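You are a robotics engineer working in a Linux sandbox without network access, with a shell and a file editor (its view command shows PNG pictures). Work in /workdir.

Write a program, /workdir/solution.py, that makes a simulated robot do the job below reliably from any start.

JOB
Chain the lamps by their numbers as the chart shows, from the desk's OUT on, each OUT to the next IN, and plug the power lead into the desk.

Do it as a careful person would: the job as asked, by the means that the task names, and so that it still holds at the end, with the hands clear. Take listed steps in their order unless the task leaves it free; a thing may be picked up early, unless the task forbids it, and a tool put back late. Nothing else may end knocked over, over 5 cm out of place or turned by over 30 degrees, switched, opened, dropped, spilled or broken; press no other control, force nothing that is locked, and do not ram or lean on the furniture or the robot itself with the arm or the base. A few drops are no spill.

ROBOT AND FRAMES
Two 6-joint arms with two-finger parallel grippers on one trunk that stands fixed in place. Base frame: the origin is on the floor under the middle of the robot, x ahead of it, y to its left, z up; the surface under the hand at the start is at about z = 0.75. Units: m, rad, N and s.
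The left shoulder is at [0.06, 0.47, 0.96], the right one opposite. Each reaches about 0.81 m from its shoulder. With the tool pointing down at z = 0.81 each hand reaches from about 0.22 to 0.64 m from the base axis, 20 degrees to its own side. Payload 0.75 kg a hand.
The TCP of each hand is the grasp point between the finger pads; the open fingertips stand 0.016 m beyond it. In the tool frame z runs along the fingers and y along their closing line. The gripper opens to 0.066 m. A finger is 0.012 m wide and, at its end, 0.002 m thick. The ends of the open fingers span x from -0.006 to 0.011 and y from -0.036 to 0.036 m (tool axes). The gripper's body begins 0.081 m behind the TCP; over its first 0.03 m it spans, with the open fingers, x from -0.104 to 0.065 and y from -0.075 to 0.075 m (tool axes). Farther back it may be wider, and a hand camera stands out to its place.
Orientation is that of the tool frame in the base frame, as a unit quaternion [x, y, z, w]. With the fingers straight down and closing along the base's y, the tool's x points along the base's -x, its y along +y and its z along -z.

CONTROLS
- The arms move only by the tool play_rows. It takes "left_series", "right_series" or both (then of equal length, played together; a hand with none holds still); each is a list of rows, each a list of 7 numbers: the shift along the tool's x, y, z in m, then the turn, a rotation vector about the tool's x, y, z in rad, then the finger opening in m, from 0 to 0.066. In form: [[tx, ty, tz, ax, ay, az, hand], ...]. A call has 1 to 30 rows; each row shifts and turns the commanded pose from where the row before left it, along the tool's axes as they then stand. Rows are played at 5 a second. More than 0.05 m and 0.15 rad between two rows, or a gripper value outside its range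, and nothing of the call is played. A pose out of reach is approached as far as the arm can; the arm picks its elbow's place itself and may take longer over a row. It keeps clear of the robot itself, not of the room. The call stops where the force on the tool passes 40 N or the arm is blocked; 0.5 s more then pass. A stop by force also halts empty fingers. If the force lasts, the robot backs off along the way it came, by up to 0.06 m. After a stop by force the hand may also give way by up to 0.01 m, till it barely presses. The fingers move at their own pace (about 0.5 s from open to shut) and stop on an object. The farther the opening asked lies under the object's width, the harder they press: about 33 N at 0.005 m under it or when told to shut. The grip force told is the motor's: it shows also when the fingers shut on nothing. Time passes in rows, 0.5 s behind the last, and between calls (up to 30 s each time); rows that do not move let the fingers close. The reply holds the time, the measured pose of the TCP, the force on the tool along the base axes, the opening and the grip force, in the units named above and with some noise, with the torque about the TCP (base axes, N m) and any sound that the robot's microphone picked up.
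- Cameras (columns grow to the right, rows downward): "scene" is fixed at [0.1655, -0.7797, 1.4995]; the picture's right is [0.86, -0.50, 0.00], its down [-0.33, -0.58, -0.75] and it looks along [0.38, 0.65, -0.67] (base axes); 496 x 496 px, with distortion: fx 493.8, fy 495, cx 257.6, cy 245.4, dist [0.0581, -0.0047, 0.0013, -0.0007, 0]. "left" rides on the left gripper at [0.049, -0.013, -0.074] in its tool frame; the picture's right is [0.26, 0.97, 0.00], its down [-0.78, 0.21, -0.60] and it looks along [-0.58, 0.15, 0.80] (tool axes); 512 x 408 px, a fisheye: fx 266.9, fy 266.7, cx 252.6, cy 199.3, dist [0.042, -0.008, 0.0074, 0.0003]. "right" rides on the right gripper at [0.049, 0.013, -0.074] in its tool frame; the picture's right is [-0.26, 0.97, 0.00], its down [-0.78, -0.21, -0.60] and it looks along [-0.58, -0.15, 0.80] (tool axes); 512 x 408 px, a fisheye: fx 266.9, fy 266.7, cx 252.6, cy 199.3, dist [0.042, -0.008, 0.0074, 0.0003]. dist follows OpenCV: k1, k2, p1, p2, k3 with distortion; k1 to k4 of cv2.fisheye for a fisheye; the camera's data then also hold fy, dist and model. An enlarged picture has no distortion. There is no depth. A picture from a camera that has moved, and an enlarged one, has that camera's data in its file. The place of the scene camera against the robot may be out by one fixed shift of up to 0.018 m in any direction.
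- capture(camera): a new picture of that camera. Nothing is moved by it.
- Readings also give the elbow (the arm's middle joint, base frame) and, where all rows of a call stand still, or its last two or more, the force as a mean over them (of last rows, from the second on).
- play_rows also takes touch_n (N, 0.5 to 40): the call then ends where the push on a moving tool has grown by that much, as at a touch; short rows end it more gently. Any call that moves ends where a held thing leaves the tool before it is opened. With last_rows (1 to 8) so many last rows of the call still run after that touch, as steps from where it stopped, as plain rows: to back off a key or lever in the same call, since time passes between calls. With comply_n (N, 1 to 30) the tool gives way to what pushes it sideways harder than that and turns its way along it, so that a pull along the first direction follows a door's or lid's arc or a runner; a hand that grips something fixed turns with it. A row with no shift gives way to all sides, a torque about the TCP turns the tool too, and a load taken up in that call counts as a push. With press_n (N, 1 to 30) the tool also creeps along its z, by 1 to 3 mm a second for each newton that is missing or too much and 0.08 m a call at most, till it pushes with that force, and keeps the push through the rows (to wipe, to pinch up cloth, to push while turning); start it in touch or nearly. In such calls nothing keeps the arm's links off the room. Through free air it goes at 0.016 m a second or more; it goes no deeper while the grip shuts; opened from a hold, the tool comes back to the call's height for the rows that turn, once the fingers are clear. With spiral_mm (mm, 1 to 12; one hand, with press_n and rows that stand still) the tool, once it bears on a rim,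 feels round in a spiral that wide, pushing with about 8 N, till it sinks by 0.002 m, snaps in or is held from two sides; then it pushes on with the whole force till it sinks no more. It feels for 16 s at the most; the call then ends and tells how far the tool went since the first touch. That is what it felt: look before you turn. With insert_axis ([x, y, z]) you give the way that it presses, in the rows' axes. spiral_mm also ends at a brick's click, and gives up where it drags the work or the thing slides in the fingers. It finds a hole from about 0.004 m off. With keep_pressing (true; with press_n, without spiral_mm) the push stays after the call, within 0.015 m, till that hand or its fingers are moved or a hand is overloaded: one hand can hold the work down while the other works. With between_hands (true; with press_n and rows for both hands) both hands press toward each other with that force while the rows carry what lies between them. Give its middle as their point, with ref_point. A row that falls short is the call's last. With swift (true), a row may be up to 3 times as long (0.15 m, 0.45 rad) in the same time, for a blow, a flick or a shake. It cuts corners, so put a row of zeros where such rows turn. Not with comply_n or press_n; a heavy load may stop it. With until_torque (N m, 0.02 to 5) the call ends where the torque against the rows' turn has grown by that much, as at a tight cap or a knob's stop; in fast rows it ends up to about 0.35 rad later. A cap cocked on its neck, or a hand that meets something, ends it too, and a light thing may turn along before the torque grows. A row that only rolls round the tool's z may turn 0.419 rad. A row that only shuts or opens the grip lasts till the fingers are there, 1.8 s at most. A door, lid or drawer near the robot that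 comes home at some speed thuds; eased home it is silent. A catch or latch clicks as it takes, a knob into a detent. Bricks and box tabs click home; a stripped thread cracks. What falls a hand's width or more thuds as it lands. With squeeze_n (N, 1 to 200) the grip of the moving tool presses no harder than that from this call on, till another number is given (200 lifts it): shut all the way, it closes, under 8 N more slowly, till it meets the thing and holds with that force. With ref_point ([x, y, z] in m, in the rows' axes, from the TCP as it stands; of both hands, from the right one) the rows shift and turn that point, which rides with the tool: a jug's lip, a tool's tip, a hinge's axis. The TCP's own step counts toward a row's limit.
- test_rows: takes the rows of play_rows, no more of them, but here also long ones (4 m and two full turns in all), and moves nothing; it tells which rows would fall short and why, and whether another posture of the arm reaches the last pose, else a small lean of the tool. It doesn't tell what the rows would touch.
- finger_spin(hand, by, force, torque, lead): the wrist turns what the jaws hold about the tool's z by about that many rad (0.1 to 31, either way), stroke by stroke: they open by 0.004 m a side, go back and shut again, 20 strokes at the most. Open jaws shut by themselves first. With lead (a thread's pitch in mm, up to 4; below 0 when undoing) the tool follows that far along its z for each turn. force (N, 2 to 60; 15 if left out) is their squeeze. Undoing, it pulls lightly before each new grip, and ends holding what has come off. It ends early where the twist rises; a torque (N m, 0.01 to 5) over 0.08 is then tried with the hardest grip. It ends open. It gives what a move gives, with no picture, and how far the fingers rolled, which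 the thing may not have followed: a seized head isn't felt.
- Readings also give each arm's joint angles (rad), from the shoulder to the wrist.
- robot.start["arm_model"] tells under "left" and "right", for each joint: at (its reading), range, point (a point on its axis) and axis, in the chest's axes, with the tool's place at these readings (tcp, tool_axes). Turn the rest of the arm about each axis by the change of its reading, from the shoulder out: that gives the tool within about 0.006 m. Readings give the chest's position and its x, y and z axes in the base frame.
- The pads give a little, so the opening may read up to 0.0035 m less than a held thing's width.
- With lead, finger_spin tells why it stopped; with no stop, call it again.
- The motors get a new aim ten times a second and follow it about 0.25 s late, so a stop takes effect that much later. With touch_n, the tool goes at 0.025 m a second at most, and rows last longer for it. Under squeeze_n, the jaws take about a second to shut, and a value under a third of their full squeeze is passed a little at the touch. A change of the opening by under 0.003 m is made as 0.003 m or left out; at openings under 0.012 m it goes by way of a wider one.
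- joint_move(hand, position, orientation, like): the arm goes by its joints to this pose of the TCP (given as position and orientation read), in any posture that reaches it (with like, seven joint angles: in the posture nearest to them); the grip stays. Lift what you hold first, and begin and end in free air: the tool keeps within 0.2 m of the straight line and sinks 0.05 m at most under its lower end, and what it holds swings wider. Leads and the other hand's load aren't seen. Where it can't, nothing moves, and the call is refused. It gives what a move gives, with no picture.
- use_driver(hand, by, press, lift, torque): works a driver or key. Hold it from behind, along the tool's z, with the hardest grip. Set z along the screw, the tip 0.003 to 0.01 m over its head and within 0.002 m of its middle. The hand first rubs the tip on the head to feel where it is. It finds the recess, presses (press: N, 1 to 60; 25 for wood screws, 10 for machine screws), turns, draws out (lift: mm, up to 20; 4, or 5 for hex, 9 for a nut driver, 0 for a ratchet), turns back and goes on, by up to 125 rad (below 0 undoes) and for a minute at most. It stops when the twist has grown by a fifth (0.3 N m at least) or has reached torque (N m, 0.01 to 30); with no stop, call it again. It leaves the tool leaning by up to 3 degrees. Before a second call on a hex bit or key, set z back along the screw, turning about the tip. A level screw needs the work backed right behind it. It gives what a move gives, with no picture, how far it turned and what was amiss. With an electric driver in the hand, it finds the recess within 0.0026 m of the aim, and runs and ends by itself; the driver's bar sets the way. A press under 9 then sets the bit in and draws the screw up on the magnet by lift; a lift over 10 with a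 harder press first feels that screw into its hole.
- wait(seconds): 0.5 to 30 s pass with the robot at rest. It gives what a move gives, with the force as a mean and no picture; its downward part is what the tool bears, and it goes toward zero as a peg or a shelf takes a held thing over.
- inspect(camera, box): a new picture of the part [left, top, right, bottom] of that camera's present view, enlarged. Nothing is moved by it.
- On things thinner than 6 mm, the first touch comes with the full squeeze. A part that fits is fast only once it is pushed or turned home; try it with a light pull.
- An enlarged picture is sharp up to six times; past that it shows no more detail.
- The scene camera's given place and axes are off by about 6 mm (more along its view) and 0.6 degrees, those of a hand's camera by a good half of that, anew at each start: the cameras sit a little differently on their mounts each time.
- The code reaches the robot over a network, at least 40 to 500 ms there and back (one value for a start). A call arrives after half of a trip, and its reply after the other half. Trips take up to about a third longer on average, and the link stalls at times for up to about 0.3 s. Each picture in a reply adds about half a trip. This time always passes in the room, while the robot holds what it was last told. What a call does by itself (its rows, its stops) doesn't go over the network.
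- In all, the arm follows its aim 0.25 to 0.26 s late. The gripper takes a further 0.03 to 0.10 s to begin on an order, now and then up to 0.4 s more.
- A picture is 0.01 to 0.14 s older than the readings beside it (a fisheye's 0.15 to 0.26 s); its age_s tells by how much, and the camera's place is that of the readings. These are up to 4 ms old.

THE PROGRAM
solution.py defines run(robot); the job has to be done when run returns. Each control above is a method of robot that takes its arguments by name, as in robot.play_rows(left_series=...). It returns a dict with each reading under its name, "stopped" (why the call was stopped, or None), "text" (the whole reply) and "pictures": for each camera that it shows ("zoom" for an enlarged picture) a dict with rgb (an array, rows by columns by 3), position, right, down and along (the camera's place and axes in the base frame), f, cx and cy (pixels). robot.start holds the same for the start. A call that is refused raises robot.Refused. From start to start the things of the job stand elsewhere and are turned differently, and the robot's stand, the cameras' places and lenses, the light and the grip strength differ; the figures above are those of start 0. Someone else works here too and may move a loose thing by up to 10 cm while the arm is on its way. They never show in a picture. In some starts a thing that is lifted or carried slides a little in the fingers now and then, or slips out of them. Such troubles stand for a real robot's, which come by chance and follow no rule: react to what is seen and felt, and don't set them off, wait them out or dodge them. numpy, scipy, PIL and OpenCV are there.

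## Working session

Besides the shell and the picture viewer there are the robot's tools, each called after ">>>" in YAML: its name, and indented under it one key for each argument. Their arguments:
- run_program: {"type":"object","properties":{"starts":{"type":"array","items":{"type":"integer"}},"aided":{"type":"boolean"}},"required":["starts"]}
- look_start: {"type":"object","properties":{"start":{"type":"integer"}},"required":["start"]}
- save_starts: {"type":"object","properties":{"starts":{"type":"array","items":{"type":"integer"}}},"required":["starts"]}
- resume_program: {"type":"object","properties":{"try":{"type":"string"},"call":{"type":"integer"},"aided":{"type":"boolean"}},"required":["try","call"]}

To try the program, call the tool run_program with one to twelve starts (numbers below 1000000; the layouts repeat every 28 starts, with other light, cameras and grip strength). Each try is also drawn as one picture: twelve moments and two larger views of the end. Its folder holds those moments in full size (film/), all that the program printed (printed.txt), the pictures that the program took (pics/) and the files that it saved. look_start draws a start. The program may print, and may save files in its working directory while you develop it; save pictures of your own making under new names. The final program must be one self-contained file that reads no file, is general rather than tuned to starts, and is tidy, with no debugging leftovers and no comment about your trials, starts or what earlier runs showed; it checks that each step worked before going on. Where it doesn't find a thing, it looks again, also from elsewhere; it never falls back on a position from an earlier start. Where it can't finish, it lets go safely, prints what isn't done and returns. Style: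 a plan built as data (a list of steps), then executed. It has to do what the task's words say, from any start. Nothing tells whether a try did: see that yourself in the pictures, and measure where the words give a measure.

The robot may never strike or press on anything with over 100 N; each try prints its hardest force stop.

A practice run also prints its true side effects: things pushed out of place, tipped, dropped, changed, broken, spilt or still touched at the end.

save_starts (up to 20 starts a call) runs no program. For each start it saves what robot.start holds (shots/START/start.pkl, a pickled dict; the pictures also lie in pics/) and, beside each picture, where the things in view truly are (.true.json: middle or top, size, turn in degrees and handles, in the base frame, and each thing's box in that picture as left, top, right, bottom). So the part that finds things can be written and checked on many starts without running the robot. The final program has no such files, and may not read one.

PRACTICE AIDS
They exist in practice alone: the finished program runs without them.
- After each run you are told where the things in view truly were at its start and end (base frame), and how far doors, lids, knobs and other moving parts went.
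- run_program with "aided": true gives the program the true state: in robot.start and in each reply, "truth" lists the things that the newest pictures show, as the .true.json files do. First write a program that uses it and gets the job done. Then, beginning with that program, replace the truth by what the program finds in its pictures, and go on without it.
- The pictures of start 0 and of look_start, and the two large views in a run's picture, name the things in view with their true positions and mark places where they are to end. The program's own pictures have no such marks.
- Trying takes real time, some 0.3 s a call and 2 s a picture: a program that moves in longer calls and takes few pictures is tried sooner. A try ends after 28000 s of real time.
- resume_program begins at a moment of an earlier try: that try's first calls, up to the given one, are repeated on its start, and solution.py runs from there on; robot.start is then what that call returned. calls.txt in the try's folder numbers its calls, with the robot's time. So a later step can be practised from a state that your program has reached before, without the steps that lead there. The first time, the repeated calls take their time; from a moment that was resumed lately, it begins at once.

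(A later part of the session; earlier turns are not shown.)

```bash
cd /workdir && cat src/a_base.py src/b_hand.py
```

```text
"""Chain the lamps from the desk's OUT by their numbers, then plug in the power lead.

Everything is found with the hand cameras. Lamps, plugs and fingertips are located by
fitting their known outlines to edges in the pictures. The lamps also serve as the gauge
on which each arm learns how far its true pose lies from its readings.
"""
from copy import copy
from dataclasses import dataclass, field, replace
from itertools import product

import cv2
import numpy as np
from scipy.ndimage import gaussian_filter1d, map_coordinates
from scipy.optimize import linear_sum_assignment
from scipy.spatial.transform import Rotation

MM = 0.001
DEG = np.pi / 180
X, Y, Z = np.eye(3)
BENCH = 0.75
WIDE_OPEN = 66 * MM


class Failure(Exception):
    """A step didn't work; the message says why."""


# ---------------------------------------------------------------- geometry

def turn(vector):
    return cv2.Rodrigues(np.asarray(vector, float))[0]


def frame(position=(0, 0, 0), rotation=np.eye(3)):
    pose = np.eye(4)
    pose[:3, :3], pose[:3, 3] = rotation, position
    return pose


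def motion(six):
    """The pose of a shift and a rotation vector."""
    return frame(six[:3], turn(six[3:]))


def inverse(pose):
    return frame(-pose[:3, :3].T @ pose[:3, 3], pose[:3, :3].T)


def between(first, second):
    """Shift and rotation vector from one pose to another, in the axes of the first."""
    pose = inverse(first) @ second
    return np.r_[pose[:3, 3], Rotation.from_matrix(pose[:3, :3]).as_rotvec()]


def place(pose, points):
    return np.asarray(points) @ pose[:3, :3].T + pose[:3, 3]


def shifted(pose, shift):
    return frame(pose[:3, 3] + shift, pose[:3, :3])


def level(position, yaw=0.0):
    return frame(position, turn(Z * yaw))


def heading(pose):
    return np.arctan2(pose[1, 0], pose[0, 0])


def pointing(position, tilt, yaw=0.0):
    """A tool pose with the fingers down, leaning ahead by tilt, turned about z by yaw."""
    return frame(position, turn(Z * yaw) @ turn(-Y * tilt) @ np.diag([-1.0, 1.0, -1.0]))


def unit_vector(vector):
    return vector / np.linalg.norm(vector, axis=-1, keepdims=True)


def corners(low, high):
    return np.array(list(product(*zip(low, high))))


def lattice(*halves, step=1.0):
    """Points of a grid round the origin; its half sizes and its step are in millimetres."""
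    return np.array(list(product(*[np.arange(-half, half + step / 2, step) for half in halves]))) * MM


def pierces(eye, points, low, high):
    """Which of the lines from the eye through the points pass through a box."""
    steps = (np.array([low, high])[:, None] - eye) / (points - eye + 1e-12)
    return steps.min(axis=0).max(axis=1) < steps.max(axis=0).min(axis=1)


# ---------------------------------------------------------------- pictures

def sample(image, pixels):
    """Interpolated values of a one-channel image at pixels given as column, row."""
    return map_coordinates(image, [pixels[..., 1], pixels[..., 0]], order=1, mode="nearest")


class View:
    """A picture with the pose of its camera and of the tool that carries it."""

    def __init__(self, picture):
        self.rgb = np.asarray(picture["rgb"], np.float32)
        self.grey = self.rgb.mean(axis=2)
        self.size = np.array(self.grey.shape[::-1])
        self.focal = np.array([picture["f"], picture.get("fy", picture["f"])])
        self.centre = np.array([picture["cx"], picture["cy"]])
        self.fisheye = np.array(picture["dist"]) if picture.get("model") == "fisheye" else None
        axes = np.column_stack([picture[name] for name in ("right", "down", "along")])
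        self.pose = frame(picture["position"], Rotation.from_matrix(axes).as_matrix())
        self.joints = self.tool = self.blocked = None

    @property
    def eye(self):
        return self.pose[:3, 3]

    def project(self, points):
        local = place(inverse(self.pose), points)
        across, depth = local[..., :2], local[..., 2:]
        if self.fisheye is None:
            return across / np.maximum(depth, MM) * self.focal + self.centre
        radius = np.maximum(np.linalg.norm(across, axis=-1, keepdims=True), 1e-9)
        angle = np.arctan2(radius, depth)
        bent = angle * np.polyval(np.r_[self.fisheye[::-1], 1], angle ** 2)
        return across / radius * bent * self.focal + self.centre

    def on_level(self, pixels, height):
        """Where the rays through these pixels meet a level plane."""
        across = (np.asarray(pixels, float) - self.centre) / self.focal
        if self.fisheye is not None:
            across = cv2.fisheye.undistortPoints(across[None], np.eye(3), self.fisheye)[0]
        rays = np.c_[across, np.ones(len(across))] @ self.pose[:3, :3].T
        return self.eye + rays * ((height - self.eye[2]) / np.minimum(rays[:, 2:], -1e-3))

    def shows(self, pixels, border=4):
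        """Which pixels lie in the picture and not behind a finger."""
        inside = np.all((pixels > border) & (pixels < self.size - 1 - border), axis=-1)
        return inside & (sample(self.blocked, pixels) == 0)

    def outline(self, points):
        """Mask of the convex body that has these corners."""
        mask = np.zeros(self.grey.shape, np.uint8)
        pixels = np.clip(self.project(points), -4000, 4000)
        cv2.fillConvexPoly(mask, cv2.convexHull(np.round(pixels).astype(np.int32)), 1)
        return mask


# ---------------------------------------------------------------- fitting outlines to edges
# An outline is an array with one row for each sample: its point, the edge's direction
# there, the direction in which the image's value is to fall, and 1 if any change will do.

def segment(start, end, falling, count, span=0.75):
    start, end = np.asarray(start, float), np.asarray(end, float)
    shares = 0.5 + np.linspace(-span, span, count)[:, None] / 2
    rest = np.r_[unit_vector(end - start), falling, 0]
    return np.c_[start + (end - start) * shares, np.tile(rest, (count, 1))]


def rectangle(centre, first, second, sign=1, count=5):
    """A rectangle with these half sides, bright inside (sign 1) or dark inside (-1)."""
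    sides = ((first, second), (-first, second), (second, first), (-second, first))
    return np.vstack([segment(centre + out - along, centre + out + along,
                              sign * unit_vector(out), count) for out, along in sides])


def edge_normals(view, pose, edges):
    """Pixels of an outline's samples, their normals, and the pixels a millimetre along these."""
    pixels = view.project(place(pose, edges[:, :3]))
    tangent = view.project(place(pose, edges[:, :3] + edges[:, 3:6] * MM)) - pixels
    falling = view.project(place(pose, edges[:, :3] + edges[:, 6:9] * MM)) - pixels
    normals = unit_vector(np.c_[-tangent[:, 1], tangent[:, 0]] + 1e-12)
    scale = np.sum(normals * falling, axis=1)
    return pixels, normals * np.sign(scale)[:, None], np.abs(scale)


def find_edges(view, image, pixels, normals, any_change, reach, least):
    """The steepest fall of the image along each normal, and whether it is a clear one."""
    extent = np.ceil(reach.max()) + 3
    offsets = np.arange(-extent, extent + 0.1, 0.5)
    lines = pixels[:, None] + normals[:, None] * offsets[:, None]

    def falls(layer):
        return -2 * gaussian_filter1d(sample(layer, lines), 1.6, axis=1, order=1)

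    fall = falls(image)
    if any_change.any():
        change = np.linalg.norm([falls(view.rgb[..., layer]) for layer in range(3)], axis=0) / 1.5
        fall[any_change] = change[any_change]
    nearness = 1 - 0.3 * (offsets / reach[:, None]) ** 2
    best = np.where(np.abs(offsets) <= reach[:, None], fall * nearness, -1e3).argmax(axis=1)
    before, peak, after = (fall[np.arange(len(best)), best + step] for step in (-1, 0, 1))
    bend = np.minimum(before - 2 * peak + after, -1e-6)
    found = offsets[best] + 0.5 * np.clip(0.5 * (before - after) / bend, -1, 1)
    clear = (peak > least) & (peak >= before - 0.3) & (peak >= after - 0.3)
    return pixels + normals * found[:, None], clear


def best_shift(view, image, pose, edges, shifts, depth=1.5 * MM, enough=50, toll=0.0):
    """The pose, among some shifted ones, whose outline shows most contrast, and that contrast.

    Each millimetre of shift costs the toll.
    """
    points = place(pose, edges[:, :3])[None] + shifts[:, None]
    across = edges[:, 6:9] @ pose[:3, :3].T * depth
    high, low = view.project(points - across), view.project(points + across)
    contrast = sample(image, high) - sample(image, low)
    if edges[:, 9].any():
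        change = [sample(layer, high) - sample(layer, low) for layer in view.rgb.transpose(2, 0, 1)]
        contrast = np.where(edges[:, 9], np.linalg.norm(change, axis=0) / 1.5, contrast)
    contrast = np.clip(contrast / enough, -1, 1) * (view.shows(high) & view.shows(low))
    scores = contrast.mean(axis=1) - toll * np.linalg.norm(shifts, axis=1) / MM
    return shifted(pose, shifts[scores.argmax()]), scores.max()


@dataclass
class Fit:
    pose: np.ndarray
    edges: np.ndarray
    agreeing: np.ndarray    # which samples lie on an edge
    visible: np.ndarray     # which samples the picture could show
    weights: np.ndarray     # the picture alone asks for weights @ between(pose, x) = target
    target: np.ndarray

    @property
    def share(self):
        return self.agreeing.sum() / max(self.visible.sum(), 1)


def fit_outline(view, image, pose, outline, spread, reaches, prior=None, least=4.0):
    """Refine a pose till outline(pose) lies on the image's edges.

    spread gives the standard deviations round the prior pose, along and about its axes;
    reaches gives, round by round, how many millimetres off an edge is looked for.
    """
    prior = pose if prior is None else prior
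    stiffness = np.diag(1 / np.asarray(spread, float))
    for reach in reaches:
        edges = outline(pose)
        pixels, normals, scale = edge_normals(view, pose, edges)
        visible = view.shows(pixels) & (scale > 0.25)
        window = np.clip(scale * reach, 1.5, 40)
        found, clear = find_edges(view, image, pixels, normals, edges[:, 9] > 0, window, least)
        noise = np.maximum(0.6, 0.2 * scale)
        for _ in range(3):
            points = edges[:, :3]
            pixels = view.project(place(pose, points))
            miss = np.sum((found - pixels) * normals, axis=1)
            slope = np.column_stack([
                np.sum((view.project(place(pose, points + axis * 1e-5)) - pixels) * normals, axis=1)
                for axis in (X, Y, Z)]) / 1e-5
            trust = (visible & clear) / (1 + (miss / (0.4 * window)) ** 2) / noise
            rows = np.c_[slope, np.cross(points, slope)] * trust[:, None]
            change = np.linalg.lstsq(np.vstack([rows, stiffness]),
                                     np.r_[miss * trust, -stiffness @ between(prior, pose)],
                                     rcond=None)[0]
            pose = pose @ motion(change)
    basis, weights = np.linalg.qr(rows)
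    agreeing = visible & clear & (np.abs(miss) < np.maximum(1.0, 0.5 * scale))
    return Fit(pose, edges, agreeing, visible, weights, basis.T @ (miss * trust - rows @ change))


# ---------------------------------------------------------------- a hand and its arm

MOVING_JOINTS = [0, 1, 3, 4, 5, 6]
FINGER_END = 16 * MM
FINGER_SPAN = (-1.1 * MM, 9.2 * MM)     # along the tool's x, at the finger's end
FINGER_TAPER = (-0.19, 0.23, 0.34)      # growth ahead, behind and outward, up from its end
FINGER_SPLAY = 0.1                      # how its inner face draws back, up from its end
GRIPPER_HULL = np.vstack([corners((-23, -75, -111), (23, 75, -81)),        # the fingers' rail
                          corners((-104, -25, -125), (-60, 25, -81)),      # the bracket ahead
                          corners((35, -28, -95), (65, 28, -62))]) * MM    # the camera
# How far a joint's aim may lie from the joint before friction lets it move: middle, half width.
SLACK_MIDDLE = np.array([0.0, -8.0, 3.8, -2.0, -3.0, 0.0]) * 1e-3
SLACK_HALF = np.array([2.5, 14.3, 7.3, 2.5, 3.5, 2.0]) * 1e-3
JOINT_STIFFNESS = np.array([65.0, 250.0, 350.0, 48.0, 150.0, 15.0])     # N m a radian
LONGEST_LAG = 74 * MM       # the arm counts as blocked when its aim leads by more


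def finger_outline(opening):
    (ahead, behind), (lead, trail, flare) = FINGER_SPAN, FINGER_TAPER
    parts = []
    for side in (1, -1):
        front = np.array([ahead, side * opening / 2, FINGER_END])
        back = np.array([behind, side * opening / 2, FINGER_END])
        parts += [segment(front, back, -Z, 6, 0.6),
                  segment(front, front + np.array([lead, 0, -1]) * 24 * MM, side * Y, 8),
                  segment(back, back + np.array([trail, side * flare, -1]) * 24 * MM, -X, 8)]
    return np.vstack(parts)


def finger_body(opening, side, length, margin):
    """Corners of a finger's sections from its end up, grown by a margin."""
    (ahead, behind), (lead, trail, flare) = FINGER_SPAN, FINGER_TAPER
    sections = []
    for up in np.linspace(0, length, 6):
        low = (ahead + lead * up - margin, opening / 2 + FINGER_SPLAY * up - margin,
               FINGER_END - up)
        high = (behind + trail * up + margin, opening / 2 + flare * up + margin,
                FINGER_END - up + margin)
        sections.append(corners(low, high) * (1, side, 1))
    return np.vstack(sections)


class Hand:
    """One arm. Its methods take and give true poses, as far as it has learnt them."""

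    def __init__(self, robot, name):
        self.robot, self.name = robot, name
        self.side = 1 if name == "left" else -1
        start, model = robot.start, robot.start["arm_model"][name]
        chest = frame(start["chest position"], np.array(start["chest axes"]).T)
        self.rest = np.array(model["at"])[MOVING_JOINTS]
        self.limits = np.array(model["range"])[MOVING_JOINTS].T
        self.pivots = place(chest, np.array(model["point"])[MOVING_JOINTS])
        self.axes = unit_vector(np.array(model["axis"])[MOVING_JOINTS]) @ chest[:3, :3].T
        axes = Rotation.from_matrix(np.array(model["tool_axes"]).T).as_matrix()
        self.rest_pose = chest @ frame(model["tcp"], axes)
        self.camera_view = View(start["pictures"][name])
        self.given_mount = inverse(self.rest_pose) @ self.camera_view.pose
        self.mount = self.given_mount
        self.errors = np.zeros(15)      # joint offsets, tool offset, shift of the arm's foot
        self.aim = self.rest_pose       # the commanded pose
        self.drift = np.zeros(3)        # what a slow approach has learnt to add to the aim
        self.opening = WIDE_OPEN
        self.heard_snap = False
        self.note(start)

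    # -- kinematics

    def chain(self, joints):
        """The tool's pose as the motors tell it, and its Jacobian."""
        pose, axes, pivots = np.eye(4), [], []
        for axis, pivot, angle in zip(self.axes, self.pivots, joints - self.rest):
            axes.append(pose[:3, :3] @ axis)
            pivots.append(place(pose, pivot))
            rotation = turn(axis * angle)
            pose = pose @ frame(pivot - rotation @ pivot, rotation)
        pose = pose @ self.rest_pose
        return pose, np.vstack([np.cross(axes, pose[:3, 3] - pivots).T, np.transpose(axes)])

    def solve(self, pose, joints):
        """Joint angles near the given ones at which the motors tell this pose."""
        for _ in range(40):
            reached, jacobian = self.chain(joints)
            miss = (between(reached, pose).reshape(2, 3) @ reached[:3, :3].T).ravel()
            if np.abs(miss).max() < 1e-5:
                break
            change = np.linalg.solve(jacobian.T @ jacobian + 1e-5 * np.eye(6), jacobian.T @ miss)
            joints = joints + change / max(1.0, np.abs(change).max() / 0.3)
        return joints

    def true_pose(self, joints, errors=None):
        errors = self.errors if errors is None else errors
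        return shifted(self.chain(joints + errors[:6])[0] @ motion(errors[6:12]), errors[12:])

    def true_joints(self, pose, joints):
        bare = shifted(pose, -self.errors[12:]) @ inverse(motion(self.errors[6:12]))
        return self.solve(bare, joints + self.errors[:6]) - self.errors[:6]

    @property
    def pose(self):
        return self.true_pose(self.joints)

    def posture(self, pose):
        """The joint angles for a pose, with the elbow up and the wrist bent down."""
        ahead, aside = pose[:2, 3] - self.pivots[0, :2]
        swing = -self.side * np.arctan2(aside, ahead)
        return self.true_joints(pose, np.array([swing, 0.3, 1.6, 0.0, 0.8, swing]))

    def halfway(self, start, end):
        """For a wide turn, the pose halfway that keeps the wrist from its stops; else nothing."""
        if np.linalg.norm(between(start, end)[3:]) < 120 * DEG:
            return []
        joints = (self.true_joints(start, self.joints) + self.posture(end)) / 2
        return [frame((start[:3, 3] + end[:3, 3]) / 2, self.true_pose(joints)[:3, :3])]

    def ease(self, pose):
        """How well the arm works at a pose: 1 freely, 0 stretched or with its wrist straight."""
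        joints = self.posture(pose)
        if np.abs(between(self.true_pose(joints), pose)).max() > MM:
            return -1.0
        elbow, roll, bend = joints[2:5]
        to_limits = np.min([joints - self.limits[0], self.limits[1] - joints])
        return min(1.0, (elbow - 0.4) / 0.7, (bend - 0.1) / 0.2, (1.5 - abs(roll)) / 0.4,
                   to_limits / 0.25)

    def note(self, reply):
        """Take in the readings of a reply."""
        rotation = Rotation.from_quat(reply[f"{self.name}_orientation"]).as_matrix()
        self.joints = self.solve(frame(reply[f"{self.name}_position"], rotation),
                                 np.array(reply[f"{self.name}_joint angles"])[MOVING_JOINTS])
        self.gap = reply[f"{self.name}_finger_gap"]
        self.force = np.array(reply[f"{self.name}_contact_force"])
        self.heard_snap |= "snap" in str(reply.get("heard"))

    # -- moving

    def rows_to(self, aims, pace):
        """Rows that lead the aim along straight lines through these poses."""
        rows = []
        for aim in aims:
            whole = between(self.aim, aim)
            count = int(max(1, np.ceil(np.linalg.norm(whole[:3]) / pace),
                            np.ceil(np.linalg.norm(whole[3:]) / 0.12)))
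            rows += [[*(turn(-whole[3:] * index / count) @ whole[:3] / count),
                      *(whole[3:] / count), self.opening] for index in range(count)]
            self.aim = aim
        return rows

    def play(self, rows):
        """Play rows; tells why they fell short or were stopped, or None."""
        for first in range(0, len(rows), 30):
            series = [[float(value) for value in row] for row in rows[first:first + 30]]
            reply = self.robot.play_rows(**{f"{self.name}_series": series})
            self.note(reply)
            if reply["stopped"] or "out of reach" in reply["text"]:
                self.aim = self.chain(self.joints)[0]
                return reply["stopped"] or "out of reach"
        return None

    @staticmethod
    def lead(goal, start):
        """Joint aims that bring the joints from start to goal against their friction."""
        return goal + SLACK_MIDDLE + SLACK_HALF * np.tanh((goal - start) / 1.2e-3)

    def move(self, *poses, pace=0.04):
        """Go through the poses along straight lines."""
        aims, joints, last = [], self.joints, self.pose
        for pose in poses:
            whole = between(last, pose)
            for share in np.linspace(0.2, 1, 5):
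                before, joints = joints, self.true_joints(last @ motion(whole * share), joints)
            aims.append(self.chain(self.lead(joints, before))[0])
            last = pose
        self.drift = np.zeros(3)
        stopped = self.play(self.rows_to(aims, pace))
        if stopped:
            raise Failure(f"the {self.name} arm didn't arrive ({stopped})")

    def aim_for(self, pose, force=None, point=None):
        """The aim at which the tool rests at a pose, pushing with a force at a point."""
        goal = self.true_joints(pose, self.joints)
        if force is None:
            return shifted(self.chain(self.lead(goal, self.joints))[0], self.drift)
        start = self.true_joints(shifted(pose, -0.01 * unit_vector(force)), goal)
        torques = self.chain(goal)[1].T @ np.r_[force, np.cross(point - pose[:3, 3], force)]
        return shifted(self.chain(self.lead(goal, start) + torques / JOINT_STIFFNESS)[0], self.drift)

    def glide(self, pose, learn=0.0):
        """A slow, short step; a share of what it misses by is added to the next ones."""
        stopped = self.play(self.rows_to([self.aim_for(pose)], 6 * MM))
        if stopped:
            raise Failure(f"the {self.name} arm didn't arrive ({stopped})")
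        self.drift = self.drift + learn * np.clip(pose[:3, 3] - self.pose[:3, 3], -8 * MM, 8 * MM)

    def press(self, pose, contact, force):
        """Push along the x of a contact's frame, and partly sideways if the aim would lead too far."""
        for share in np.arange(0, 0.71, 0.05):
            push = force * (contact[:3, 0] - share * self.side * contact[:3, 1])
            aim = self.aim_for(pose, push, contact[:3, 3])
            if np.linalg.norm(between(self.chain(self.joints)[0], aim)[:3]) < LONGEST_LAG:
                break
        return self.play(self.rows_to([aim], 6 * MM))

    def relax(self):
        """Stop pushing, without moving."""
        self.play(self.rows_to([self.chain(self.joints + SLACK_MIDDLE)[0]], 10 * MM))

    def grip(self, opening):
        self.opening = opening
        self.play([[0, 0, 0, 0, 0, 0, opening]])

    # -- seeing

    def look(self, point=None, half=110):
        """A whole picture, or an enlarged one of the part round a point."""
        if point is None:
            view = View(self.robot.capture(camera=self.name)["pictures"][self.name])
        else:
            self.camera_view.pose = self.pose @ self.mount
            middle = np.clip(self.camera_view.project(point), half, self.camera_view.size - half)
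            box = [int(value) for value in (*(middle - half), *(middle + half))]
            view = View(self.robot.inspect(camera=self.name, box=box)["pictures"]["zoom"])
        self.joints = view.joints = self.solve(view.pose @ inverse(self.given_mount), self.joints)
        self.locate(view)
        view.blocked = self.finger_mask(view, 1) | self.finger_mask(view, -1)
        return view

    def finger_mask(self, view, side):
        return view.outline(place(view.tool, finger_body(self.gap, side, 70 * MM, 0.7 * MM)))

    def locate(self, view):
        view.tool = self.true_pose(view.joints)
        view.pose = view.tool @ self.mount

    def find_fingers(self):
        """Measure where the camera truly sits against the fingers; tells whether it worked."""
        view = self.look(place(self.pose, (4 * MM, 0, 8 * MM)), half=135)
        view.blocked[:] = 0
        image, edges = 1.5 * np.minimum(view.rgb.max(axis=2), 110), finger_outline(self.gap)
        shifts = lattice(8, 8, 12) @ view.tool[:3, :3].T
        rough = best_shift(view, image, view.tool, edges, shifts, depth=MM)[0]
        fit = fit_outline(view, image, rough, lambda _: edges, [3 * MM] * 3 + [0.2 * DEG] * 3,
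                          (1.5, 1, 0.6), prior=view.tool)
        if fit.share > 0.7:
            self.mount = inverse(fit.pose) @ view.pose
        return fit.share > 0.7
```

```bash
cd /workdir && cat src/c_rig.py
```

```text
# ---------------------------------------------------------------- the lamps and the desk
# A unit's frame stands on the bench under the middle of its front, x pointing into it.

LAMP_COUNT = 5
SOCKET_HEIGHT = 23.6 * MM
LABEL_CENTRE = np.array([19.3 * MM, 0, 50.9 * MM])
LABEL_HALF = (14.05 * MM, 18.05 * MM)
# Boxes round a unit's foot and head, and round a plug that sits in a socket.
UNIT_BLOCKS = np.array([[[0, -64, 0], [120, 64, 52]], [[33, -50, 0], [120, 50, 135]]]) * MM
PLUGGED_BLOCK = np.array([[-44, -8.5, -8], [0, 8.5, 8]]) * MM
LANE_LENGTH, LANE_HALF = 85 * MM, 25 * MM
DIGIT_SHAPES = """
    .........  .........  .........  .........  .........
    ...+#+...  ...+++...  ...+++...  ....+++..  ..+++++..
    ..+###...  ..#####..  ..#####..  ....###..  .+####+..
    ..+###...  .+#+.##+.  .+#+.##..  ...+###..  .+#+.....
    ...+##...  .....##..  .....##..  ...#+##..  .+#+++...
    ....##...  ....+##..  ...+##+..  ..#+.##..  .+#####..
    ....##...  ...+##...  ....+##..  .+#..##..  .....+#+.
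    ....##...  ..+#+....  .....+#+.  .##+###+.  ......#+.
    ....##...  ..##.....  .+#+.+#+.  ..+++##+.  .+#+.+#..
    ..#####+.  .+#####..  ..####+..  .....#+..  ..+###+..
    .........  .........  .........  .........  .........
    .........  .........  .........  .........  .........
""".split()
DIGITS = np.array([[".+#".index(cell) for cell in "".join(DIGIT_SHAPES[digit::LAMP_COUNT])]
                   for digit in range(LAMP_COUNT)])
DIGITS = unit_vector(DIGITS - DIGITS.mean(axis=1, keepdims=True))


@dataclass(eq=False)
class Socket:
    unit: "Unit" = field(repr=False)
    offset: float
    round: bool = False
    lead: str = None        # colour of the plug that sits in it
    clicked: bool = False

    @property
    def centre(self):
        return np.array([0, self.offset, SOCKET_HEIGHT])

    @property
    def pose(self):
        return self.unit.pose @ frame(self.centre)

    def hole(self, count=5):
        if not self.round:
            return rectangle(self.centre, Y * 6.5 * MM, Z * 4.5 * MM, -1, count)
        angles = np.linspace(0, 2 * np.pi, 3 * count, endpoint=False)[:, None]
        out = Y * np.cos(angles) + Z * np.sin(angles)
        return np.c_[self.centre + out * 3.25 * MM, np.cross(X, out), -out, 0 * angles]

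    def outline(self, count=5):
        plate = rectangle(self.centre, Y * 13.05 * MM, Z * 10 * MM, count=count)
        return plate if self.lead else np.vstack([plate, self.hole(count)])

    def looks_empty(self, view):
        return best_shift(view, view.grey, self.unit.pose, self.hole(), lattice(1, 1, 0),
                          depth=MM, enough=30)[1] > 0.7

    def intrusion(self, poses):
        """How far plugs at these poses reach into the lane that this socket's plug and cord need."""
        spine = np.array([[8 * MM, 0, 0, 1], [-12 * MM, 0, 0, 1], [-30 * MM, 0, 0, 1]]).T
        local = inverse(self.pose) @ poses @ spine
        inside = np.minimum(LANE_LENGTH + local[..., 0, :], LANE_HALF - np.abs(local[..., 1, :]))
        return np.maximum(inside.max(axis=-1), 0)


class Unit:
    """A lamp or the desk."""

    def __init__(self, pose, is_desk=False, dc_side=1):
        self.pose, self.is_desk = pose, is_desk
        half = 35 * MM if is_desk else 28 * MM
        self.sockets = [Socket(self, side * half, is_desk and side == dc_side) for side in (1, -1)]
        self.digit_scores = np.zeros(LAMP_COUNT)
        self.lettering = np.zeros(2)
        self.backed = True      # whether it stands against the rail behind the row

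    def outline(self, _=None):
        parts = [socket.outline(8 if socket.lead else 5) for socket in self.sockets]
        if not self.is_desk:
            parts.append(rectangle(LABEL_CENTRE, X * LABEL_HALF[0], Y * LABEL_HALF[1]))
        return np.vstack(parts)

    def fit(self, view, search, yaws=(0,)):
        """The unit's outline fitted within some millimetres of its place, or None."""
        edges, shifts = self.outline(), lattice(search, search, 0, step=1 if search < 15 else 2)
        rough = max((best_shift(view, view.grey, self.pose @ level((0, 0, 0), yaw), edges, shifts)
                     for yaw in yaws), key=lambda found: found[1])[0]
        fit = fit_outline(view, view.grey, rough, self.outline, [3 * MM] * 3 + [DEG, DEG, 3 * DEG],
                          (2.5, 1.5, 1, 0.8))
        return fit if fit.share > 0.7 and fit.agreeing.sum() >= 24 else None

    def follow(self, view):
        """Find the unit again where it may have slid to; gives its pose as seen, or None."""
        fit = self.fit(view, 10) or self.fit(view, 36, np.arange(-24, 25, 4) * DEG)
        if fit:
            self.pose = level((*fit.pose[:2, 3], BENCH), heading(fit.pose))
        return fit and fit.pose


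def label_places(view):
    """Middles of the yellow number labels: yellow patches with print on them, amid black."""
    red, green, blue = view.rgb.transpose(2, 0, 1)
    yellow = (red > 60) & (green > 0.65 * red) & (green < 1.15 * red) & (blue < 0.55 * green)
    places = []
    for contour in cv2.findContours(yellow.astype(np.uint8), cv2.RETR_EXTERNAL,
                                    cv2.CHAIN_APPROX_NONE)[0]:
        hull = cv2.convexHull(contour)
        if cv2.contourArea(hull) < 60 or not view.shows(hull[:, 0].astype(float)).all():
            continue
        points = view.on_level(hull[:, 0], BENCH + LABEL_CENTRE[2])
        middle, sides, _ = cv2.minAreaRect((points[:, :2] / MM).astype(np.float32))
        patch = cv2.fillConvexPoly(np.zeros(yellow.shape, np.uint8), hull, 1)
        rim = cv2.dilate(patch, np.ones((9, 9))) > cv2.dilate(patch, np.ones((5, 5)))
        amid_black = np.median(view.rgb[rim][:, 1]) < 0.55 * np.median(green[patch > 0])
        if 18 < min(sides) < 42 and 26 < max(sides) < 58 and amid_black:
            places.append(np.r_[np.array(middle) * MM, BENCH + LABEL_CENTRE[2]])
    return places


def label_print(view, pose):
    """The print on a lamp's label, upright, 12 by 9 cells, with mean 0 and length 1."""
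    down, right = np.meshgrid(np.linspace(12, -12, 48), np.linspace(9, -9, 36), indexing="ij")
    pixels = view.project(place(pose, LABEL_CENTRE + np.dstack([down, right, 0 * down]) * MM))
    if not view.shows(pixels).all():
        return None
    ink = -cv2.resize(sample(view.rgb[..., 0], pixels), (9, 12), interpolation=cv2.INTER_AREA)
    return unit_vector((ink - ink.mean()).ravel())


class Rig:
    """The row of lamps with the desk, and the calibration of both arms against it."""

    ERROR_SPREAD = np.r_[[1.5 * DEG] * 3, [3 * DEG] * 3, [3 * MM] * 3, [0.7 * DEG] * 3, [3 * MM] * 3]
    PICTURE_SPREAD = np.r_[[0.5 * MM] * 3, [0.15 * DEG] * 3]

    def __init__(self, hands):
        self.hands = hands
        self.units = []
        self.sightings = []

    @property
    def front(self):
        """The x of the row's foremost face."""
        return min(unit.pose[0, 3] for unit in self.units)

    def front_at(self, y):
        """The x of the row's face beside some places."""
        units = sorted(self.units, key=lambda unit: unit.pose[1, 3])
        return np.interp(y, *np.array([unit.pose[1::-1, 3] for unit in units]).T)

    @property
    def lamps(self):
        return [unit for unit in self.units if not unit.is_desk]

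    @property
    def desk(self):
        return next((unit for unit in self.units if unit.is_desk), None)

    @property
    def sockets(self):
        return [socket for unit in self.units for socket in unit.sockets]

    @property
    def yaw(self):
        return np.median([heading(unit.pose) for unit in self.units])

    def note_gaps(self):
        """Mark the units that stand ahead of the others, and so clear of the rail."""
        depths = [unit.pose[:3, 3] @ turn(Z * self.yaw)[:, 0] for unit in self.units]
        for unit, depth in zip(self.units, depths):
            unit.backed = depth > sorted(depths)[-2] - 4 * MM

    def numbered_lamps(self):
        """The lamps in the order of their numbers."""
        lamps = self.lamps
        rows = linear_sum_assignment(np.array([lamp.digit_scores for lamp in lamps]).T, True)[1]
        return [lamps[row] for row in rows]

    def clearance(self, tool, opening):
        """How far the gripper at this pose stays from the units and the plugs in them."""
        fingers = [finger_body(opening, side, 50 * MM, 0) for side in (1, -1)]
        points = place(tool, np.vstack([*fingers, GRIPPER_HULL]))
        blocks = [(unit.pose, block) for unit in self.units for block in UNIT_BLOCKS]
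        blocks += [(socket.pose, PLUGGED_BLOCK) for socket in self.sockets if socket.lead]
        gaps = []
        for pose, (low, high) in blocks:
            local = place(inverse(pose), points)
            gaps.append(np.maximum(low - local, local - high).max(axis=1).min())
        return min(gaps)

    def record(self, hand, view, fits):
        """Keep what a picture told of some units, and adjust the whole to it."""
        seen = [(unit, inverse(view.pose) @ fit.pose, fit.weights / 2, fit.target / 2)
                for unit, fit in fits]
        self.sightings.append((hand, view.joints, seen))
        self.adjust()
        hand.locate(view)

    def adjust(self):
        """Least squares over the arms' errors and the units' places, by all sightings."""
        size = 15 * len(self.hands) + 3 * len(self.units)
        for _ in range(3):
            normal, pull = np.eye(size) * 1e-3, np.zeros(size)
            for index, hand in enumerate(self.hands):
                own = np.arange(15) + 15 * index
                normal[own, own] += self.ERROR_SPREAD ** -2
                pull[own] -= hand.errors * self.ERROR_SPREAD ** -2
            for sighting in self.sightings:
                rows, wanted = self.equations(*sighting, size)
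                normal += rows.T @ rows
                pull += rows.T @ wanted
            change = np.linalg.solve(normal, pull)
            for index, hand in enumerate(self.hands):
                hand.errors = hand.errors + change[15 * index:15 * index + 15]
            for unit, (x, y, yaw) in zip(self.units, change[15 * len(self.hands):].reshape(-1, 3)):
                unit.pose = unit.pose @ motion(np.array([x, y, 0, 0, 0, yaw]))

    def equations(self, hand, joints, seen, size):
        """Whitened rows that one picture adds to the adjustment."""
        tool = hand.true_pose(joints)
        effect = np.column_stack([between(tool, hand.true_pose(joints, hand.errors + change))
                                  for change in np.eye(15) * 1e-5]) / 1e-5
        rows, loose, wanted = np.zeros((6 * len(seen), size)), [], []
        for index, (unit, measured, weights, target) in enumerate(seen):
            local = inverse(unit.pose) @ tool
            rotation, origin = local[:3, :3], local[:3, 3]
            carried = -weights @ np.block([[rotation, np.cross(origin, rotation.T).T],
                                           [np.zeros((3, 3)), rotation]])
            own = 15 * self.hands.index(hand)
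            its = 15 * len(self.hands) + 3 * self.units.index(unit)
            rows[6 * index:6 * index + 6, own:own + 15] = carried @ effect
            rows[6 * index:6 * index + 6, its:its + 3] = weights[:, [0, 1, 5]]
            loose.append(carried * self.PICTURE_SPREAD)
            wanted.append(target - weights @ between(tool @ hand.mount @ measured, unit.pose))
        loose = np.vstack(loose)
        whiten = np.linalg.inv(np.linalg.cholesky(np.eye(len(loose)) + loose @ loose.T))
        return whiten @ rows, whiten @ np.concatenate(wanted)

    def sight_lamps(self, hand, view):
        """Find the lamps of a near picture by their labels; gives how many it showed."""
        fits = []
        for centre in label_places(view):
            if np.linalg.norm(centre - view.eye) > 0.27:
                continue
            lamp, pose = Unit(None), level(centre - LABEL_CENTRE)
            edges, spread = lamp.outline(), [20 * MM] * 3 + [4 * DEG] * 3
            label = edges[-20:]
            pose = fit_outline(view, view.rgb[..., 0], pose, lambda _: label, spread, (5, 3, 2)).pose
            shifts = lattice(0, 6, 6)
            rough = best_shift(view, view.grey, pose, edges[:-20], shifts)[0]
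            rough = fit_outline(view, view.grey, rough, lambda _: edges[:-20], spread, (2, 1.5)).pose
            fit = fit_outline(view, view.grey, rough, lamp.outline, spread, (3, 2, 1.5, 1, 1),
                              prior=level(pose[:3, 3]))
            if fit.share < 0.8 or fit.visible.mean() < 0.8:
                continue
            known = [unit for unit in self.units
                     if abs(unit.pose[1, 3] - fit.pose[1, 3]) < 55 * MM and not unit.is_desk]
            if known:
                lamp = known[0]
            else:
                lamp.pose = level((*fit.pose[:2, 3], BENCH))
                self.units.append(lamp)
            fits.append((lamp, fit))
            self.read(view, lamp, fit.pose)
        if fits:
            self.record(hand, view, fits)
        return len(fits)

    @staticmethod
    def read(view, lamp, pose):
        """Add up the evidence for a lamp's number and for which socket has the wider word."""
        weight = (0.15 / np.linalg.norm(pose[:3, 3] - view.eye)) ** 2
        printed = label_print(view, pose)
        if printed is not None:
            lamp.digit_scores += weight * (DIGITS @ printed)
        flanks = np.array(list(product([0], np.r_[-15:-9, 10:16], np.arange(14, 22)))) * MM
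        for index, socket in enumerate(lamp.sockets):
            pixels = view.project(place(pose, socket.centre + flanks))
            lamp.lettering[index] += weight * sample(view.grey, pixels).mean()

    def sight_desk(self, hand, view):
        """Look for the desk's pair of sockets beside the lamps; tells whether it is there."""
        lamps_y = np.array([unit.pose[1, 3] for unit in self.units])
        along = np.arange(-0.15, 0.15, 1.5 * MM) + view.eye[1]
        along = along[np.abs(along[:, None] - lamps_y).min(axis=1) > 0.1]
        if not len(along):
            return False
        shifts = np.array(list(product(np.arange(-25, 40, 1.5) * MM, along, [0])))
        found = []
        for dc_side, yaw in product((1, -1), np.array([0, 3, -3, 6, -6, 9, -9]) * DEG):
            desk = Unit(None, True, dc_side)
            pose, score = best_shift(view, view.grey, level((self.front, 0, BENCH), yaw),
                                     desk.outline()[::2], shifts)
            found.append((score, pose, desk))
        _, pose, desk = max(found, key=lambda entry: entry[0])
        fit = fit_outline(view, view.grey, pose, desk.outline, [4 * MM] * 3 + [1.5 * DEG] * 3,
                          (2, 1.5, 1, 1))
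        if fit.share < 0.8 or fit.visible.mean() < 0.8:
            return False
        desk.pose = level((*fit.pose[:2, 3], BENCH))
        self.units.append(desk)
        self.record(hand, view, [(desk, fit)])
        return True

    def sight_again(self, hand, view):
        """Use the known units that a picture shows clearly to refine the calibration."""
        fits = [(unit, unit.fit(view, 5) or unit.fit(view, 26)) for unit in self.units
                if abs(unit.pose[1, 3] - view.eye[1]) < 0.2]
        fits = [(unit, fit) for unit, fit in fits if fit and fit.share > 0.8]
        if fits:
            self.record(hand, view, fits)
```

```bash
cd /workdir && cat src/d_plugs.py
```

```text
# ---------------------------------------------------------------- plugs
# A plug's frame sits in the middle of its body's front, x pointing along its tip.

POWER = "black"
HUES = {"yellow": (56, 13), "orange": (29, 12), "red": (1, 14), "blue": (215, 22)}
LEAD_COLOURS = (*HUES, "white")
BENCH_COLOUR = np.array([101.0, 140.0, 122.0])
# How far a plug's pose may be off, along and about its axes.
OVERVIEW_SPREAD = np.r_[4 * MM, 4 * MM, MM, 2 * DEG, 2 * DEG, 8 * DEG]
LYING_SPREAD = np.r_[3 * MM, 3 * MM, 2.5 * MM, 4 * DEG, 4 * DEG, 6 * DEG]
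SEATED_SPREAD = np.r_[5 * MM, 0.5 * MM, 0.1 * MM, DEG, 0.2 * DEG, 3 * DEG]


def box(back, front, width, height):
    """Low and high corner of a box round the x axis, from millimetres."""
    return np.array([[back, -width / 2, -height / 2], [front, width / 2, height / 2]]) * MM


BODY = box(-31.5, 0, 17, 15.2)
BOOT = box(-38, -31, 8.5, 8.5)
CORD_END = box(-60, -38, 6.5, 6.5)
LEAD_TIP = box(0, 11, 11.9, 8)
POWER_TIP = box(0, 8.5, 4.4, 4.4)


def balanced(view):
    """The picture, scaled so that the bench has its usual colour."""
    red, green, blue = view.rgb.transpose(2, 0, 1)
    bench = (green > 1.17 * red) & (green > 1.02 * blue) & (blue > 0.97 * red) & (green > 45)
    if bench.mean() < 0.02:
        return view.rgb
    usual = np.median(view.rgb[bench], axis=0)
    tint = BENCH_COLOUR / usual * usual[1] / BENCH_COLOUR[1]
    lit = np.percentile(green[bench], 70) / 1.05
    return (view.rgb * tint * BENCH_COLOUR[1] / lit).astype(np.float32)


def colour_masks(view, leeway=1.0):
    """For each colour of lead, and for the bench, the pixels that have it."""
    smooth = cv2.GaussianBlur(balanced(view), (0, 0), 0.7)
    hue, saturation, value = cv2.cvtColor(smooth / 255, cv2.COLOR_RGB2HSV).transpose(2, 0, 1)

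    def near(middle, half):
        return np.abs((hue - middle + 180) % 360 - 180) < half

    masks = {colour: near(middle, half * leeway) & (saturation > 0.43 / leeway) & (value > 0.2)
             for colour, (middle, half) in HUES.items()}
    masks["bench"] = near(150, 35) & (saturation > 0.16) & (value > 0.17)
    masks["white"] = (saturation < 0.22) & (value > 0.52 / leeway ** 0.5) & ~masks["bench"]
    masks[POWER] = (value < 0.36 * leeway ** 0.5) & (saturation < 0.3) & ~masks["bench"] | (value < 0.14)
    return masks


def other_cords(view, colour, among):
    """Mask of what has one of some colours, other than this one, over at least a cord's width."""
    masks = colour_masks(view)
    width = int(np.clip(view.focal[0] / 130, 2, 6))
    found = np.zeros(view.grey.shape, np.uint8)
    for other in set(among) - {colour}:
        found |= cv2.erode(masks[other].astype(np.uint8), np.ones((width, width)))
    return cv2.dilate(found, np.ones((2 * width, 2 * width)))


def colour_strength(view, colour):
    """An image that is high on things of this colour and low on the bench."""
    red, green, blue = balanced(view).transpose(2, 0, 1)
    total = red + green + blue + 100
    if colour == POWER:
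        return np.minimum(400 * (red - green) / total, 0) - 0.3 * np.maximum(green, 50)
    if colour == "white":
        return np.minimum(600 * (red - green) / total, 0) + 0.5 * np.minimum(red, 140)
    if colour == "blue":
        excess = 400 * (blue - 0.6 * green - 0.4 * red) / total
    elif colour == "yellow":
        excess = 300 * (red - blue) / total + 14
    else:
        excess = 300 * (red - 0.5 * green - 0.5 * blue) / total + 18
    return 80 * np.tanh(excess / 60)


def silhouette(eye, low, high, rounding=0.0, count=6):
    """Outline of a box with rounded edges, as seen from a point of its own frame."""
    low, high = np.array(low) + rounding, np.array(high) - rounding
    parts = []
    for along in range(3):
        first, second = (along + 1) % 3, (along + 2) % 3
        for signs in product((-1, 1), repeat=2):
            start = low.copy()
            start[[first, second]] = np.where(np.array(signs) > 0, high[[first, second]],
                                              low[[first, second]])
            facing = (eye - start)[[first, second]] * signs > 0
            if facing[0] != facing[1]:
                axis = np.eye(3)[along]
                out = unit_vector(np.cross(axis, eye - start))
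                out *= np.sign(out[[first, second]] @ signs)
                start += out * rounding
                parts.append(segment(start, start + axis * (high - low), out,
                                     count * (2 if along == 0 else 1), 0.85))
    return np.vstack(parts)


def barrel_rim(eye, length, radius):
    """Outline of the end of a round tip, as seen from a point of its own frame."""
    angles = np.arctan2(eye[1], eye[2]) + np.linspace(-1, 1, 12)[:, None]
    out = Y * np.sin(angles) + Z * np.cos(angles)
    return np.c_[X * length + out * radius, np.cross(X, out), out, 0 * angles]


@dataclass(eq=False)
class Plug:
    colour: str
    pose: np.ndarray
    quality: float = 0.0
    tipless: bool = False           # a fit has found no tip where one should show
    overview: "Overview" = None     # the map on which it was found

    @property
    def seen(self):
        return self.quality > 0.5

    @property
    def tip(self):
        return POWER_TIP if self.colour == POWER else LEAD_TIP

    @property
    def middle(self):
        return place(self.pose, BODY.mean(axis=0))

    @property
    def lying(self):
        """The plug's pose on the bench: level, unless it is clearly propped up."""
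        middle = np.r_[self.middle[:2], max(self.middle[2], BENCH + BODY[1, 2])]
        pitch = -self.pose[2, 0] if abs(self.pose[2, 0]) > 5 * DEG else 0
        return (level(middle, heading(self.pose)) @ frame(rotation=turn(Y * pitch))
                @ frame(-BODY.mean(axis=0)))

    def outline(self, view, pose, with_tip=False, any_change=False):
        """The plug's outline; the black one's front end shows against dark things by its gloss."""
        eye = place(inverse(pose), view.eye)
        body = silhouette(eye, *BODY, 1.7 * MM, 10)
        body = body[~pierces(eye, body[:, :3], *BOOT) & ~pierces(eye, body[:, :3], *CORD_END)]
        body[:, 9] = any_change or (self.colour == POWER) & (body[:, 0] > -8 * MM)
        if not with_tip:
            return body
        tip = (barrel_rim(eye, *self.tip[1, :2]) if self.colour == POWER
               else silhouette(eye, *self.tip, count=10))
        tip[:, 9] = 1
        return np.vstack([body, tip[~pierces(eye, tip[:, :3], *BODY)]])

    def shift(self, view, search, with_tip=False):
        """Put the plug where its outline shows best, within some millimetres along its axes."""
        step = 1 if max(search) < 15 else 2
        shifts = lattice(*search, step=step) @ self.pose[:3, :3].T
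        self.pose = best_shift(view, colour_strength(view, self.colour), self.pose,
                               self.outline(view, self.pose, with_tip), shifts, step * MM,
                               toll=0.005 / step ** 2)[0]

    def refine(self, view, spread, reaches, prior=None, **outline):
        """Fit the plug's outline to a picture."""
        fit = fit_outline(view, colour_strength(view, self.colour), self.pose,
                          lambda pose: self.outline(view, pose, **outline), spread, reaches,
                          prior, least=2.5)
        self.pose = fit.pose
        self.quality = fit.share if self.coloured_share(view) > 0.5 else 0.0
        on_tip = fit.visible & (fit.edges[:, 0] > 0)
        self.tipless = on_tip.sum() >= 15 and fit.agreeing[on_tip].mean() < 0.2

    def settle(self, view, spread, reaches, **outline):
        """Like refine; a white plug looks longer by its shiny tip, and is also tried farther back."""
        tries = [Plug(self.colour, self.pose @ frame(-X * back * MM))
                 for back in ((0, 6) if self.colour == "white" else (0,))]
        for plug in tries:
            plug.refine(view, spread, reaches, **outline)
        best = max(tries, key=lambda plug: plug.quality)
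        self.pose, self.quality = best.pose, best.quality

    def coloured_share(self, view):
        """How much of the body's visible part has about the plug's colour."""
        body = view.outline(place(self.pose, corners(BODY[0] + 2 * MM, BODY[1] - 2 * MM)))
        visible = (body > 0) & (view.blocked == 0)
        return colour_masks(view, 2.0)[self.colour][visible].mean() if visible.any() else 0.0

    def follow(self, view, *searches, loose=True):
        """Find the plug again within some millimetres; tells whether it is there."""
        view.blocked |= other_cords(view, self.colour, HUES)
        start, with_tip = self.pose, loose and self.colour == "white"
        for search, (rise, slack) in product(searches, ((0, 1), (6, 2))):
            self.pose = start
            self.shift(view, (search, search, rise), with_tip)
            self.settle(view, slack * LYING_SPREAD, (2.5, 1.5, 1, 0.6), with_tip=with_tip)
            if self.seen:
                return True
        self.pose = start
        return False

    def search_slid(self, view, pivot):
        """The pose that shows best if the plug has slid and pitched between the fingers."""
        image, edges = colour_strength(view, self.colour), self.outline(view, self.pose)
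        shifts = lattice(10.5, 0, 6, step=1.5) @ self.pose[:3, :3].T
        poses = [self.pose @ frame(X * pivot, turn(Y * pitch)) @ frame(-X * pivot)
                 for pitch in np.arange(-24, 25, 6) * DEG]
        return max((best_shift(view, image, pose, edges, shifts, depth=MM, toll=0.005)
                    for pose in poses), key=lambda found: found[1])[0]

    def standing_out(self, view, mouth):
        """How far the plug stands out of a socket, judged by its part that is clear of the plate."""
        seated = Plug(self.colour, mouth @ level((0, 0, 0), between(mouth, self.pose)[5]))
        view.blocked = view.blocked | view.outline(place(mouth, corners(*box(-9, 0, 28, 24))))
        seated.shift(view, (8, 0, 0))
        seated.refine(view, SEATED_SPREAD, (2, 1, 0.6))
        return -between(mouth, (seated if seated.seen else self).pose)[0]

    def is_covered(self, view, rear):
        """Whether another lead's cord lies on the plug's top, ahead of some place on it."""
        top = corners((rear, -6.5 * MM, BODY[1, 2]), (-MM, 6.5 * MM, BODY[1, 2]))
        others = other_cords(view, self.colour, HUES if self.colour == POWER else LEAD_COLOURS)
        return others[view.outline(place(self.pose, top)) > 0].mean() > 0.12

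    def hide(self, view):
        """Mark the part of a picture that the plug covers."""
        for part in (BODY, self.tip):
            grown = corners(part[0] - 0.5 * MM, part[1] + 0.5 * MM)
            view.blocked = view.blocked | view.outline(place(self.pose, grown))


def distinct(plugs):
    """Of plugs that were seen more than once, the clearest sighting; the clearest plugs first."""
    kept = []
    for plug in sorted(plugs, key=lambda plug: -plug.quality):
        if all(np.linalg.norm(plug.middle - other.middle) > 22 * MM for other in kept):
            kept.append(plug)
    return kept


class Overview:
    """A map of the bench before the row, from a picture that looks down on it."""

    CELL = 2 * MM

    def __init__(self, view, front):
        self.view = view
        self.corner = np.array([front - 180 * self.CELL, view.eye[1] - 150 * self.CELL, 0])
        self.ground = self.corner + np.dstack([*np.mgrid[:180, :300] * self.CELL,
                                               np.full((180, 300), BENCH + 9 * MM)])
        pixels = view.project(self.ground)
        self.shown = np.pad(view.shows(pixels)[1:-1, 1:-1], 1).astype(np.float32)
        self.layers = {name: sample(mask.astype(np.float32), pixels) * self.shown
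                       for name, mask in colour_masks(view).items()}
        bench = cv2.erode((self.layers["bench"] > 0.5).astype(np.uint8), np.ones((5, 5)))
        if bench.any():
            cv2.fillConvexPoly(bench, cv2.convexHull(cv2.findNonZero(bench)), 1)
        self.on_bench = bench > 0

    def at(self, layer, points):
        return sample(layer, (points - self.corner)[..., 1::-1] / self.CELL)

    def likeness(self, colour, filled, middles, yaws):
        """How much like a plug it looks at each of these places, for each of these headings."""
        own = self.layers[colour]
        turns = np.array([turn(Z * yaw) for yaw in yaws])

        def patch(layer, aheads, asides):
            points = np.array(list(product(aheads, asides, [0]))) * MM - BODY.mean(axis=0)
            return self.at(layer, middles[:, None, None] + points @ turns.transpose(0, 2, 1))

        length, width, fan = range(-29, -2, 5), (-6, -2, 2, 6), range(-8, 9, 2)
        body = patch(filled, length, width).mean(axis=2)
        cord = patch(own, (-48,), fan).max(axis=2)
        whole = patch(self.shown, (-44, 14), (0,)).min(axis=2)
        score = (body - 0.5 * patch(own, length, (-13, 13)).mean(axis=2)
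                 + 0.2 * patch(filled, (-35, -38), (-2, 2)).mean(axis=2)
                 - 0.3 * patch(own, (-38, -42), (-8, 8)).mean(axis=2)
                 + 0.3 * (cord - patch(own, (18,), fan).max(axis=2))
                 - 0.2 * patch(own, (5, 8), (-7, 7)).mean(axis=2)
                 - 0.2 * patch(self.layers["bench"], (3, 6), (-1, 1)).mean(axis=2))
        return (score * (body > 0.65) * (patch(own, length, width).mean(axis=2) > 0.4)
                * (np.maximum(cord, whole) > 0.4))

    def plugs(self, colour):
        """The loose plugs of a colour, the clearest first."""
        own = self.layers[colour]
        others = np.max([self.layers[other] for other in LEAD_COLOURS if other != colour], axis=0)
        filled = np.maximum(own, 0.8 * others)
        middles = self.ground[(cv2.blur(filled, (5, 5)) > 0.7) & (cv2.blur(own, (9, 9)) > 0.35)
                              & self.on_bench & (cv2.blur(own, (21, 21)) < 0.7)]
        if not len(middles):
            return []
        yaws = np.arange(-180, 180, 10) * DEG
        scores = self.likeness(colour, filled, middles, yaws)
        view = copy(self.view)
        view.blocked = view.blocked | other_cords(view, colour, HUES)
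        plugs = []
        for _ in range(3):
            index, which = np.unravel_index(scores.argmax(), scores.shape)
            if scores[index, which] < 0.8:
                break
            middle = level((*middles[index, :2], BENCH + BODY[1, 2]), yaws[which])
            plug = Plug(colour, middle @ frame(-BODY.mean(axis=0)), overview=self)
            plug.settle(view, OVERVIEW_SPREAD, (3, 2, 1.5))
            if plug.quality > 0.45:
                plugs.append(plug)
            local = np.abs(place(inverse(middle), middles))
            scores[(local[:, 0] < 28 * MM) & (local[:, 1] < 13 * MM)] = 0
        return distinct(plugs)

    def clutter(self, plug):
        """A layer of all that lies on the bench but this plug and the end of its cord."""
        view = copy(self.view)
        view.blocked = np.zeros_like(view.blocked)
        for low, high in (BODY, plug.tip, BOOT, box(-75, -38, 22, 8)):
            view.blocked |= view.outline(place(plug.pose, corners(low - 1.5 * MM, high + 1.5 * MM)))
        bare = (self.layers["bench"] < 0.5) & (self.shown > 0)
        other = np.max([layer for colour, layer in self.layers.items()
                        if colour not in (plug.colour, "bench", "white", POWER)], axis=0) > 0.5
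        return (other | bare & view.shows(view.project(self.ground))).astype(np.float32)
```

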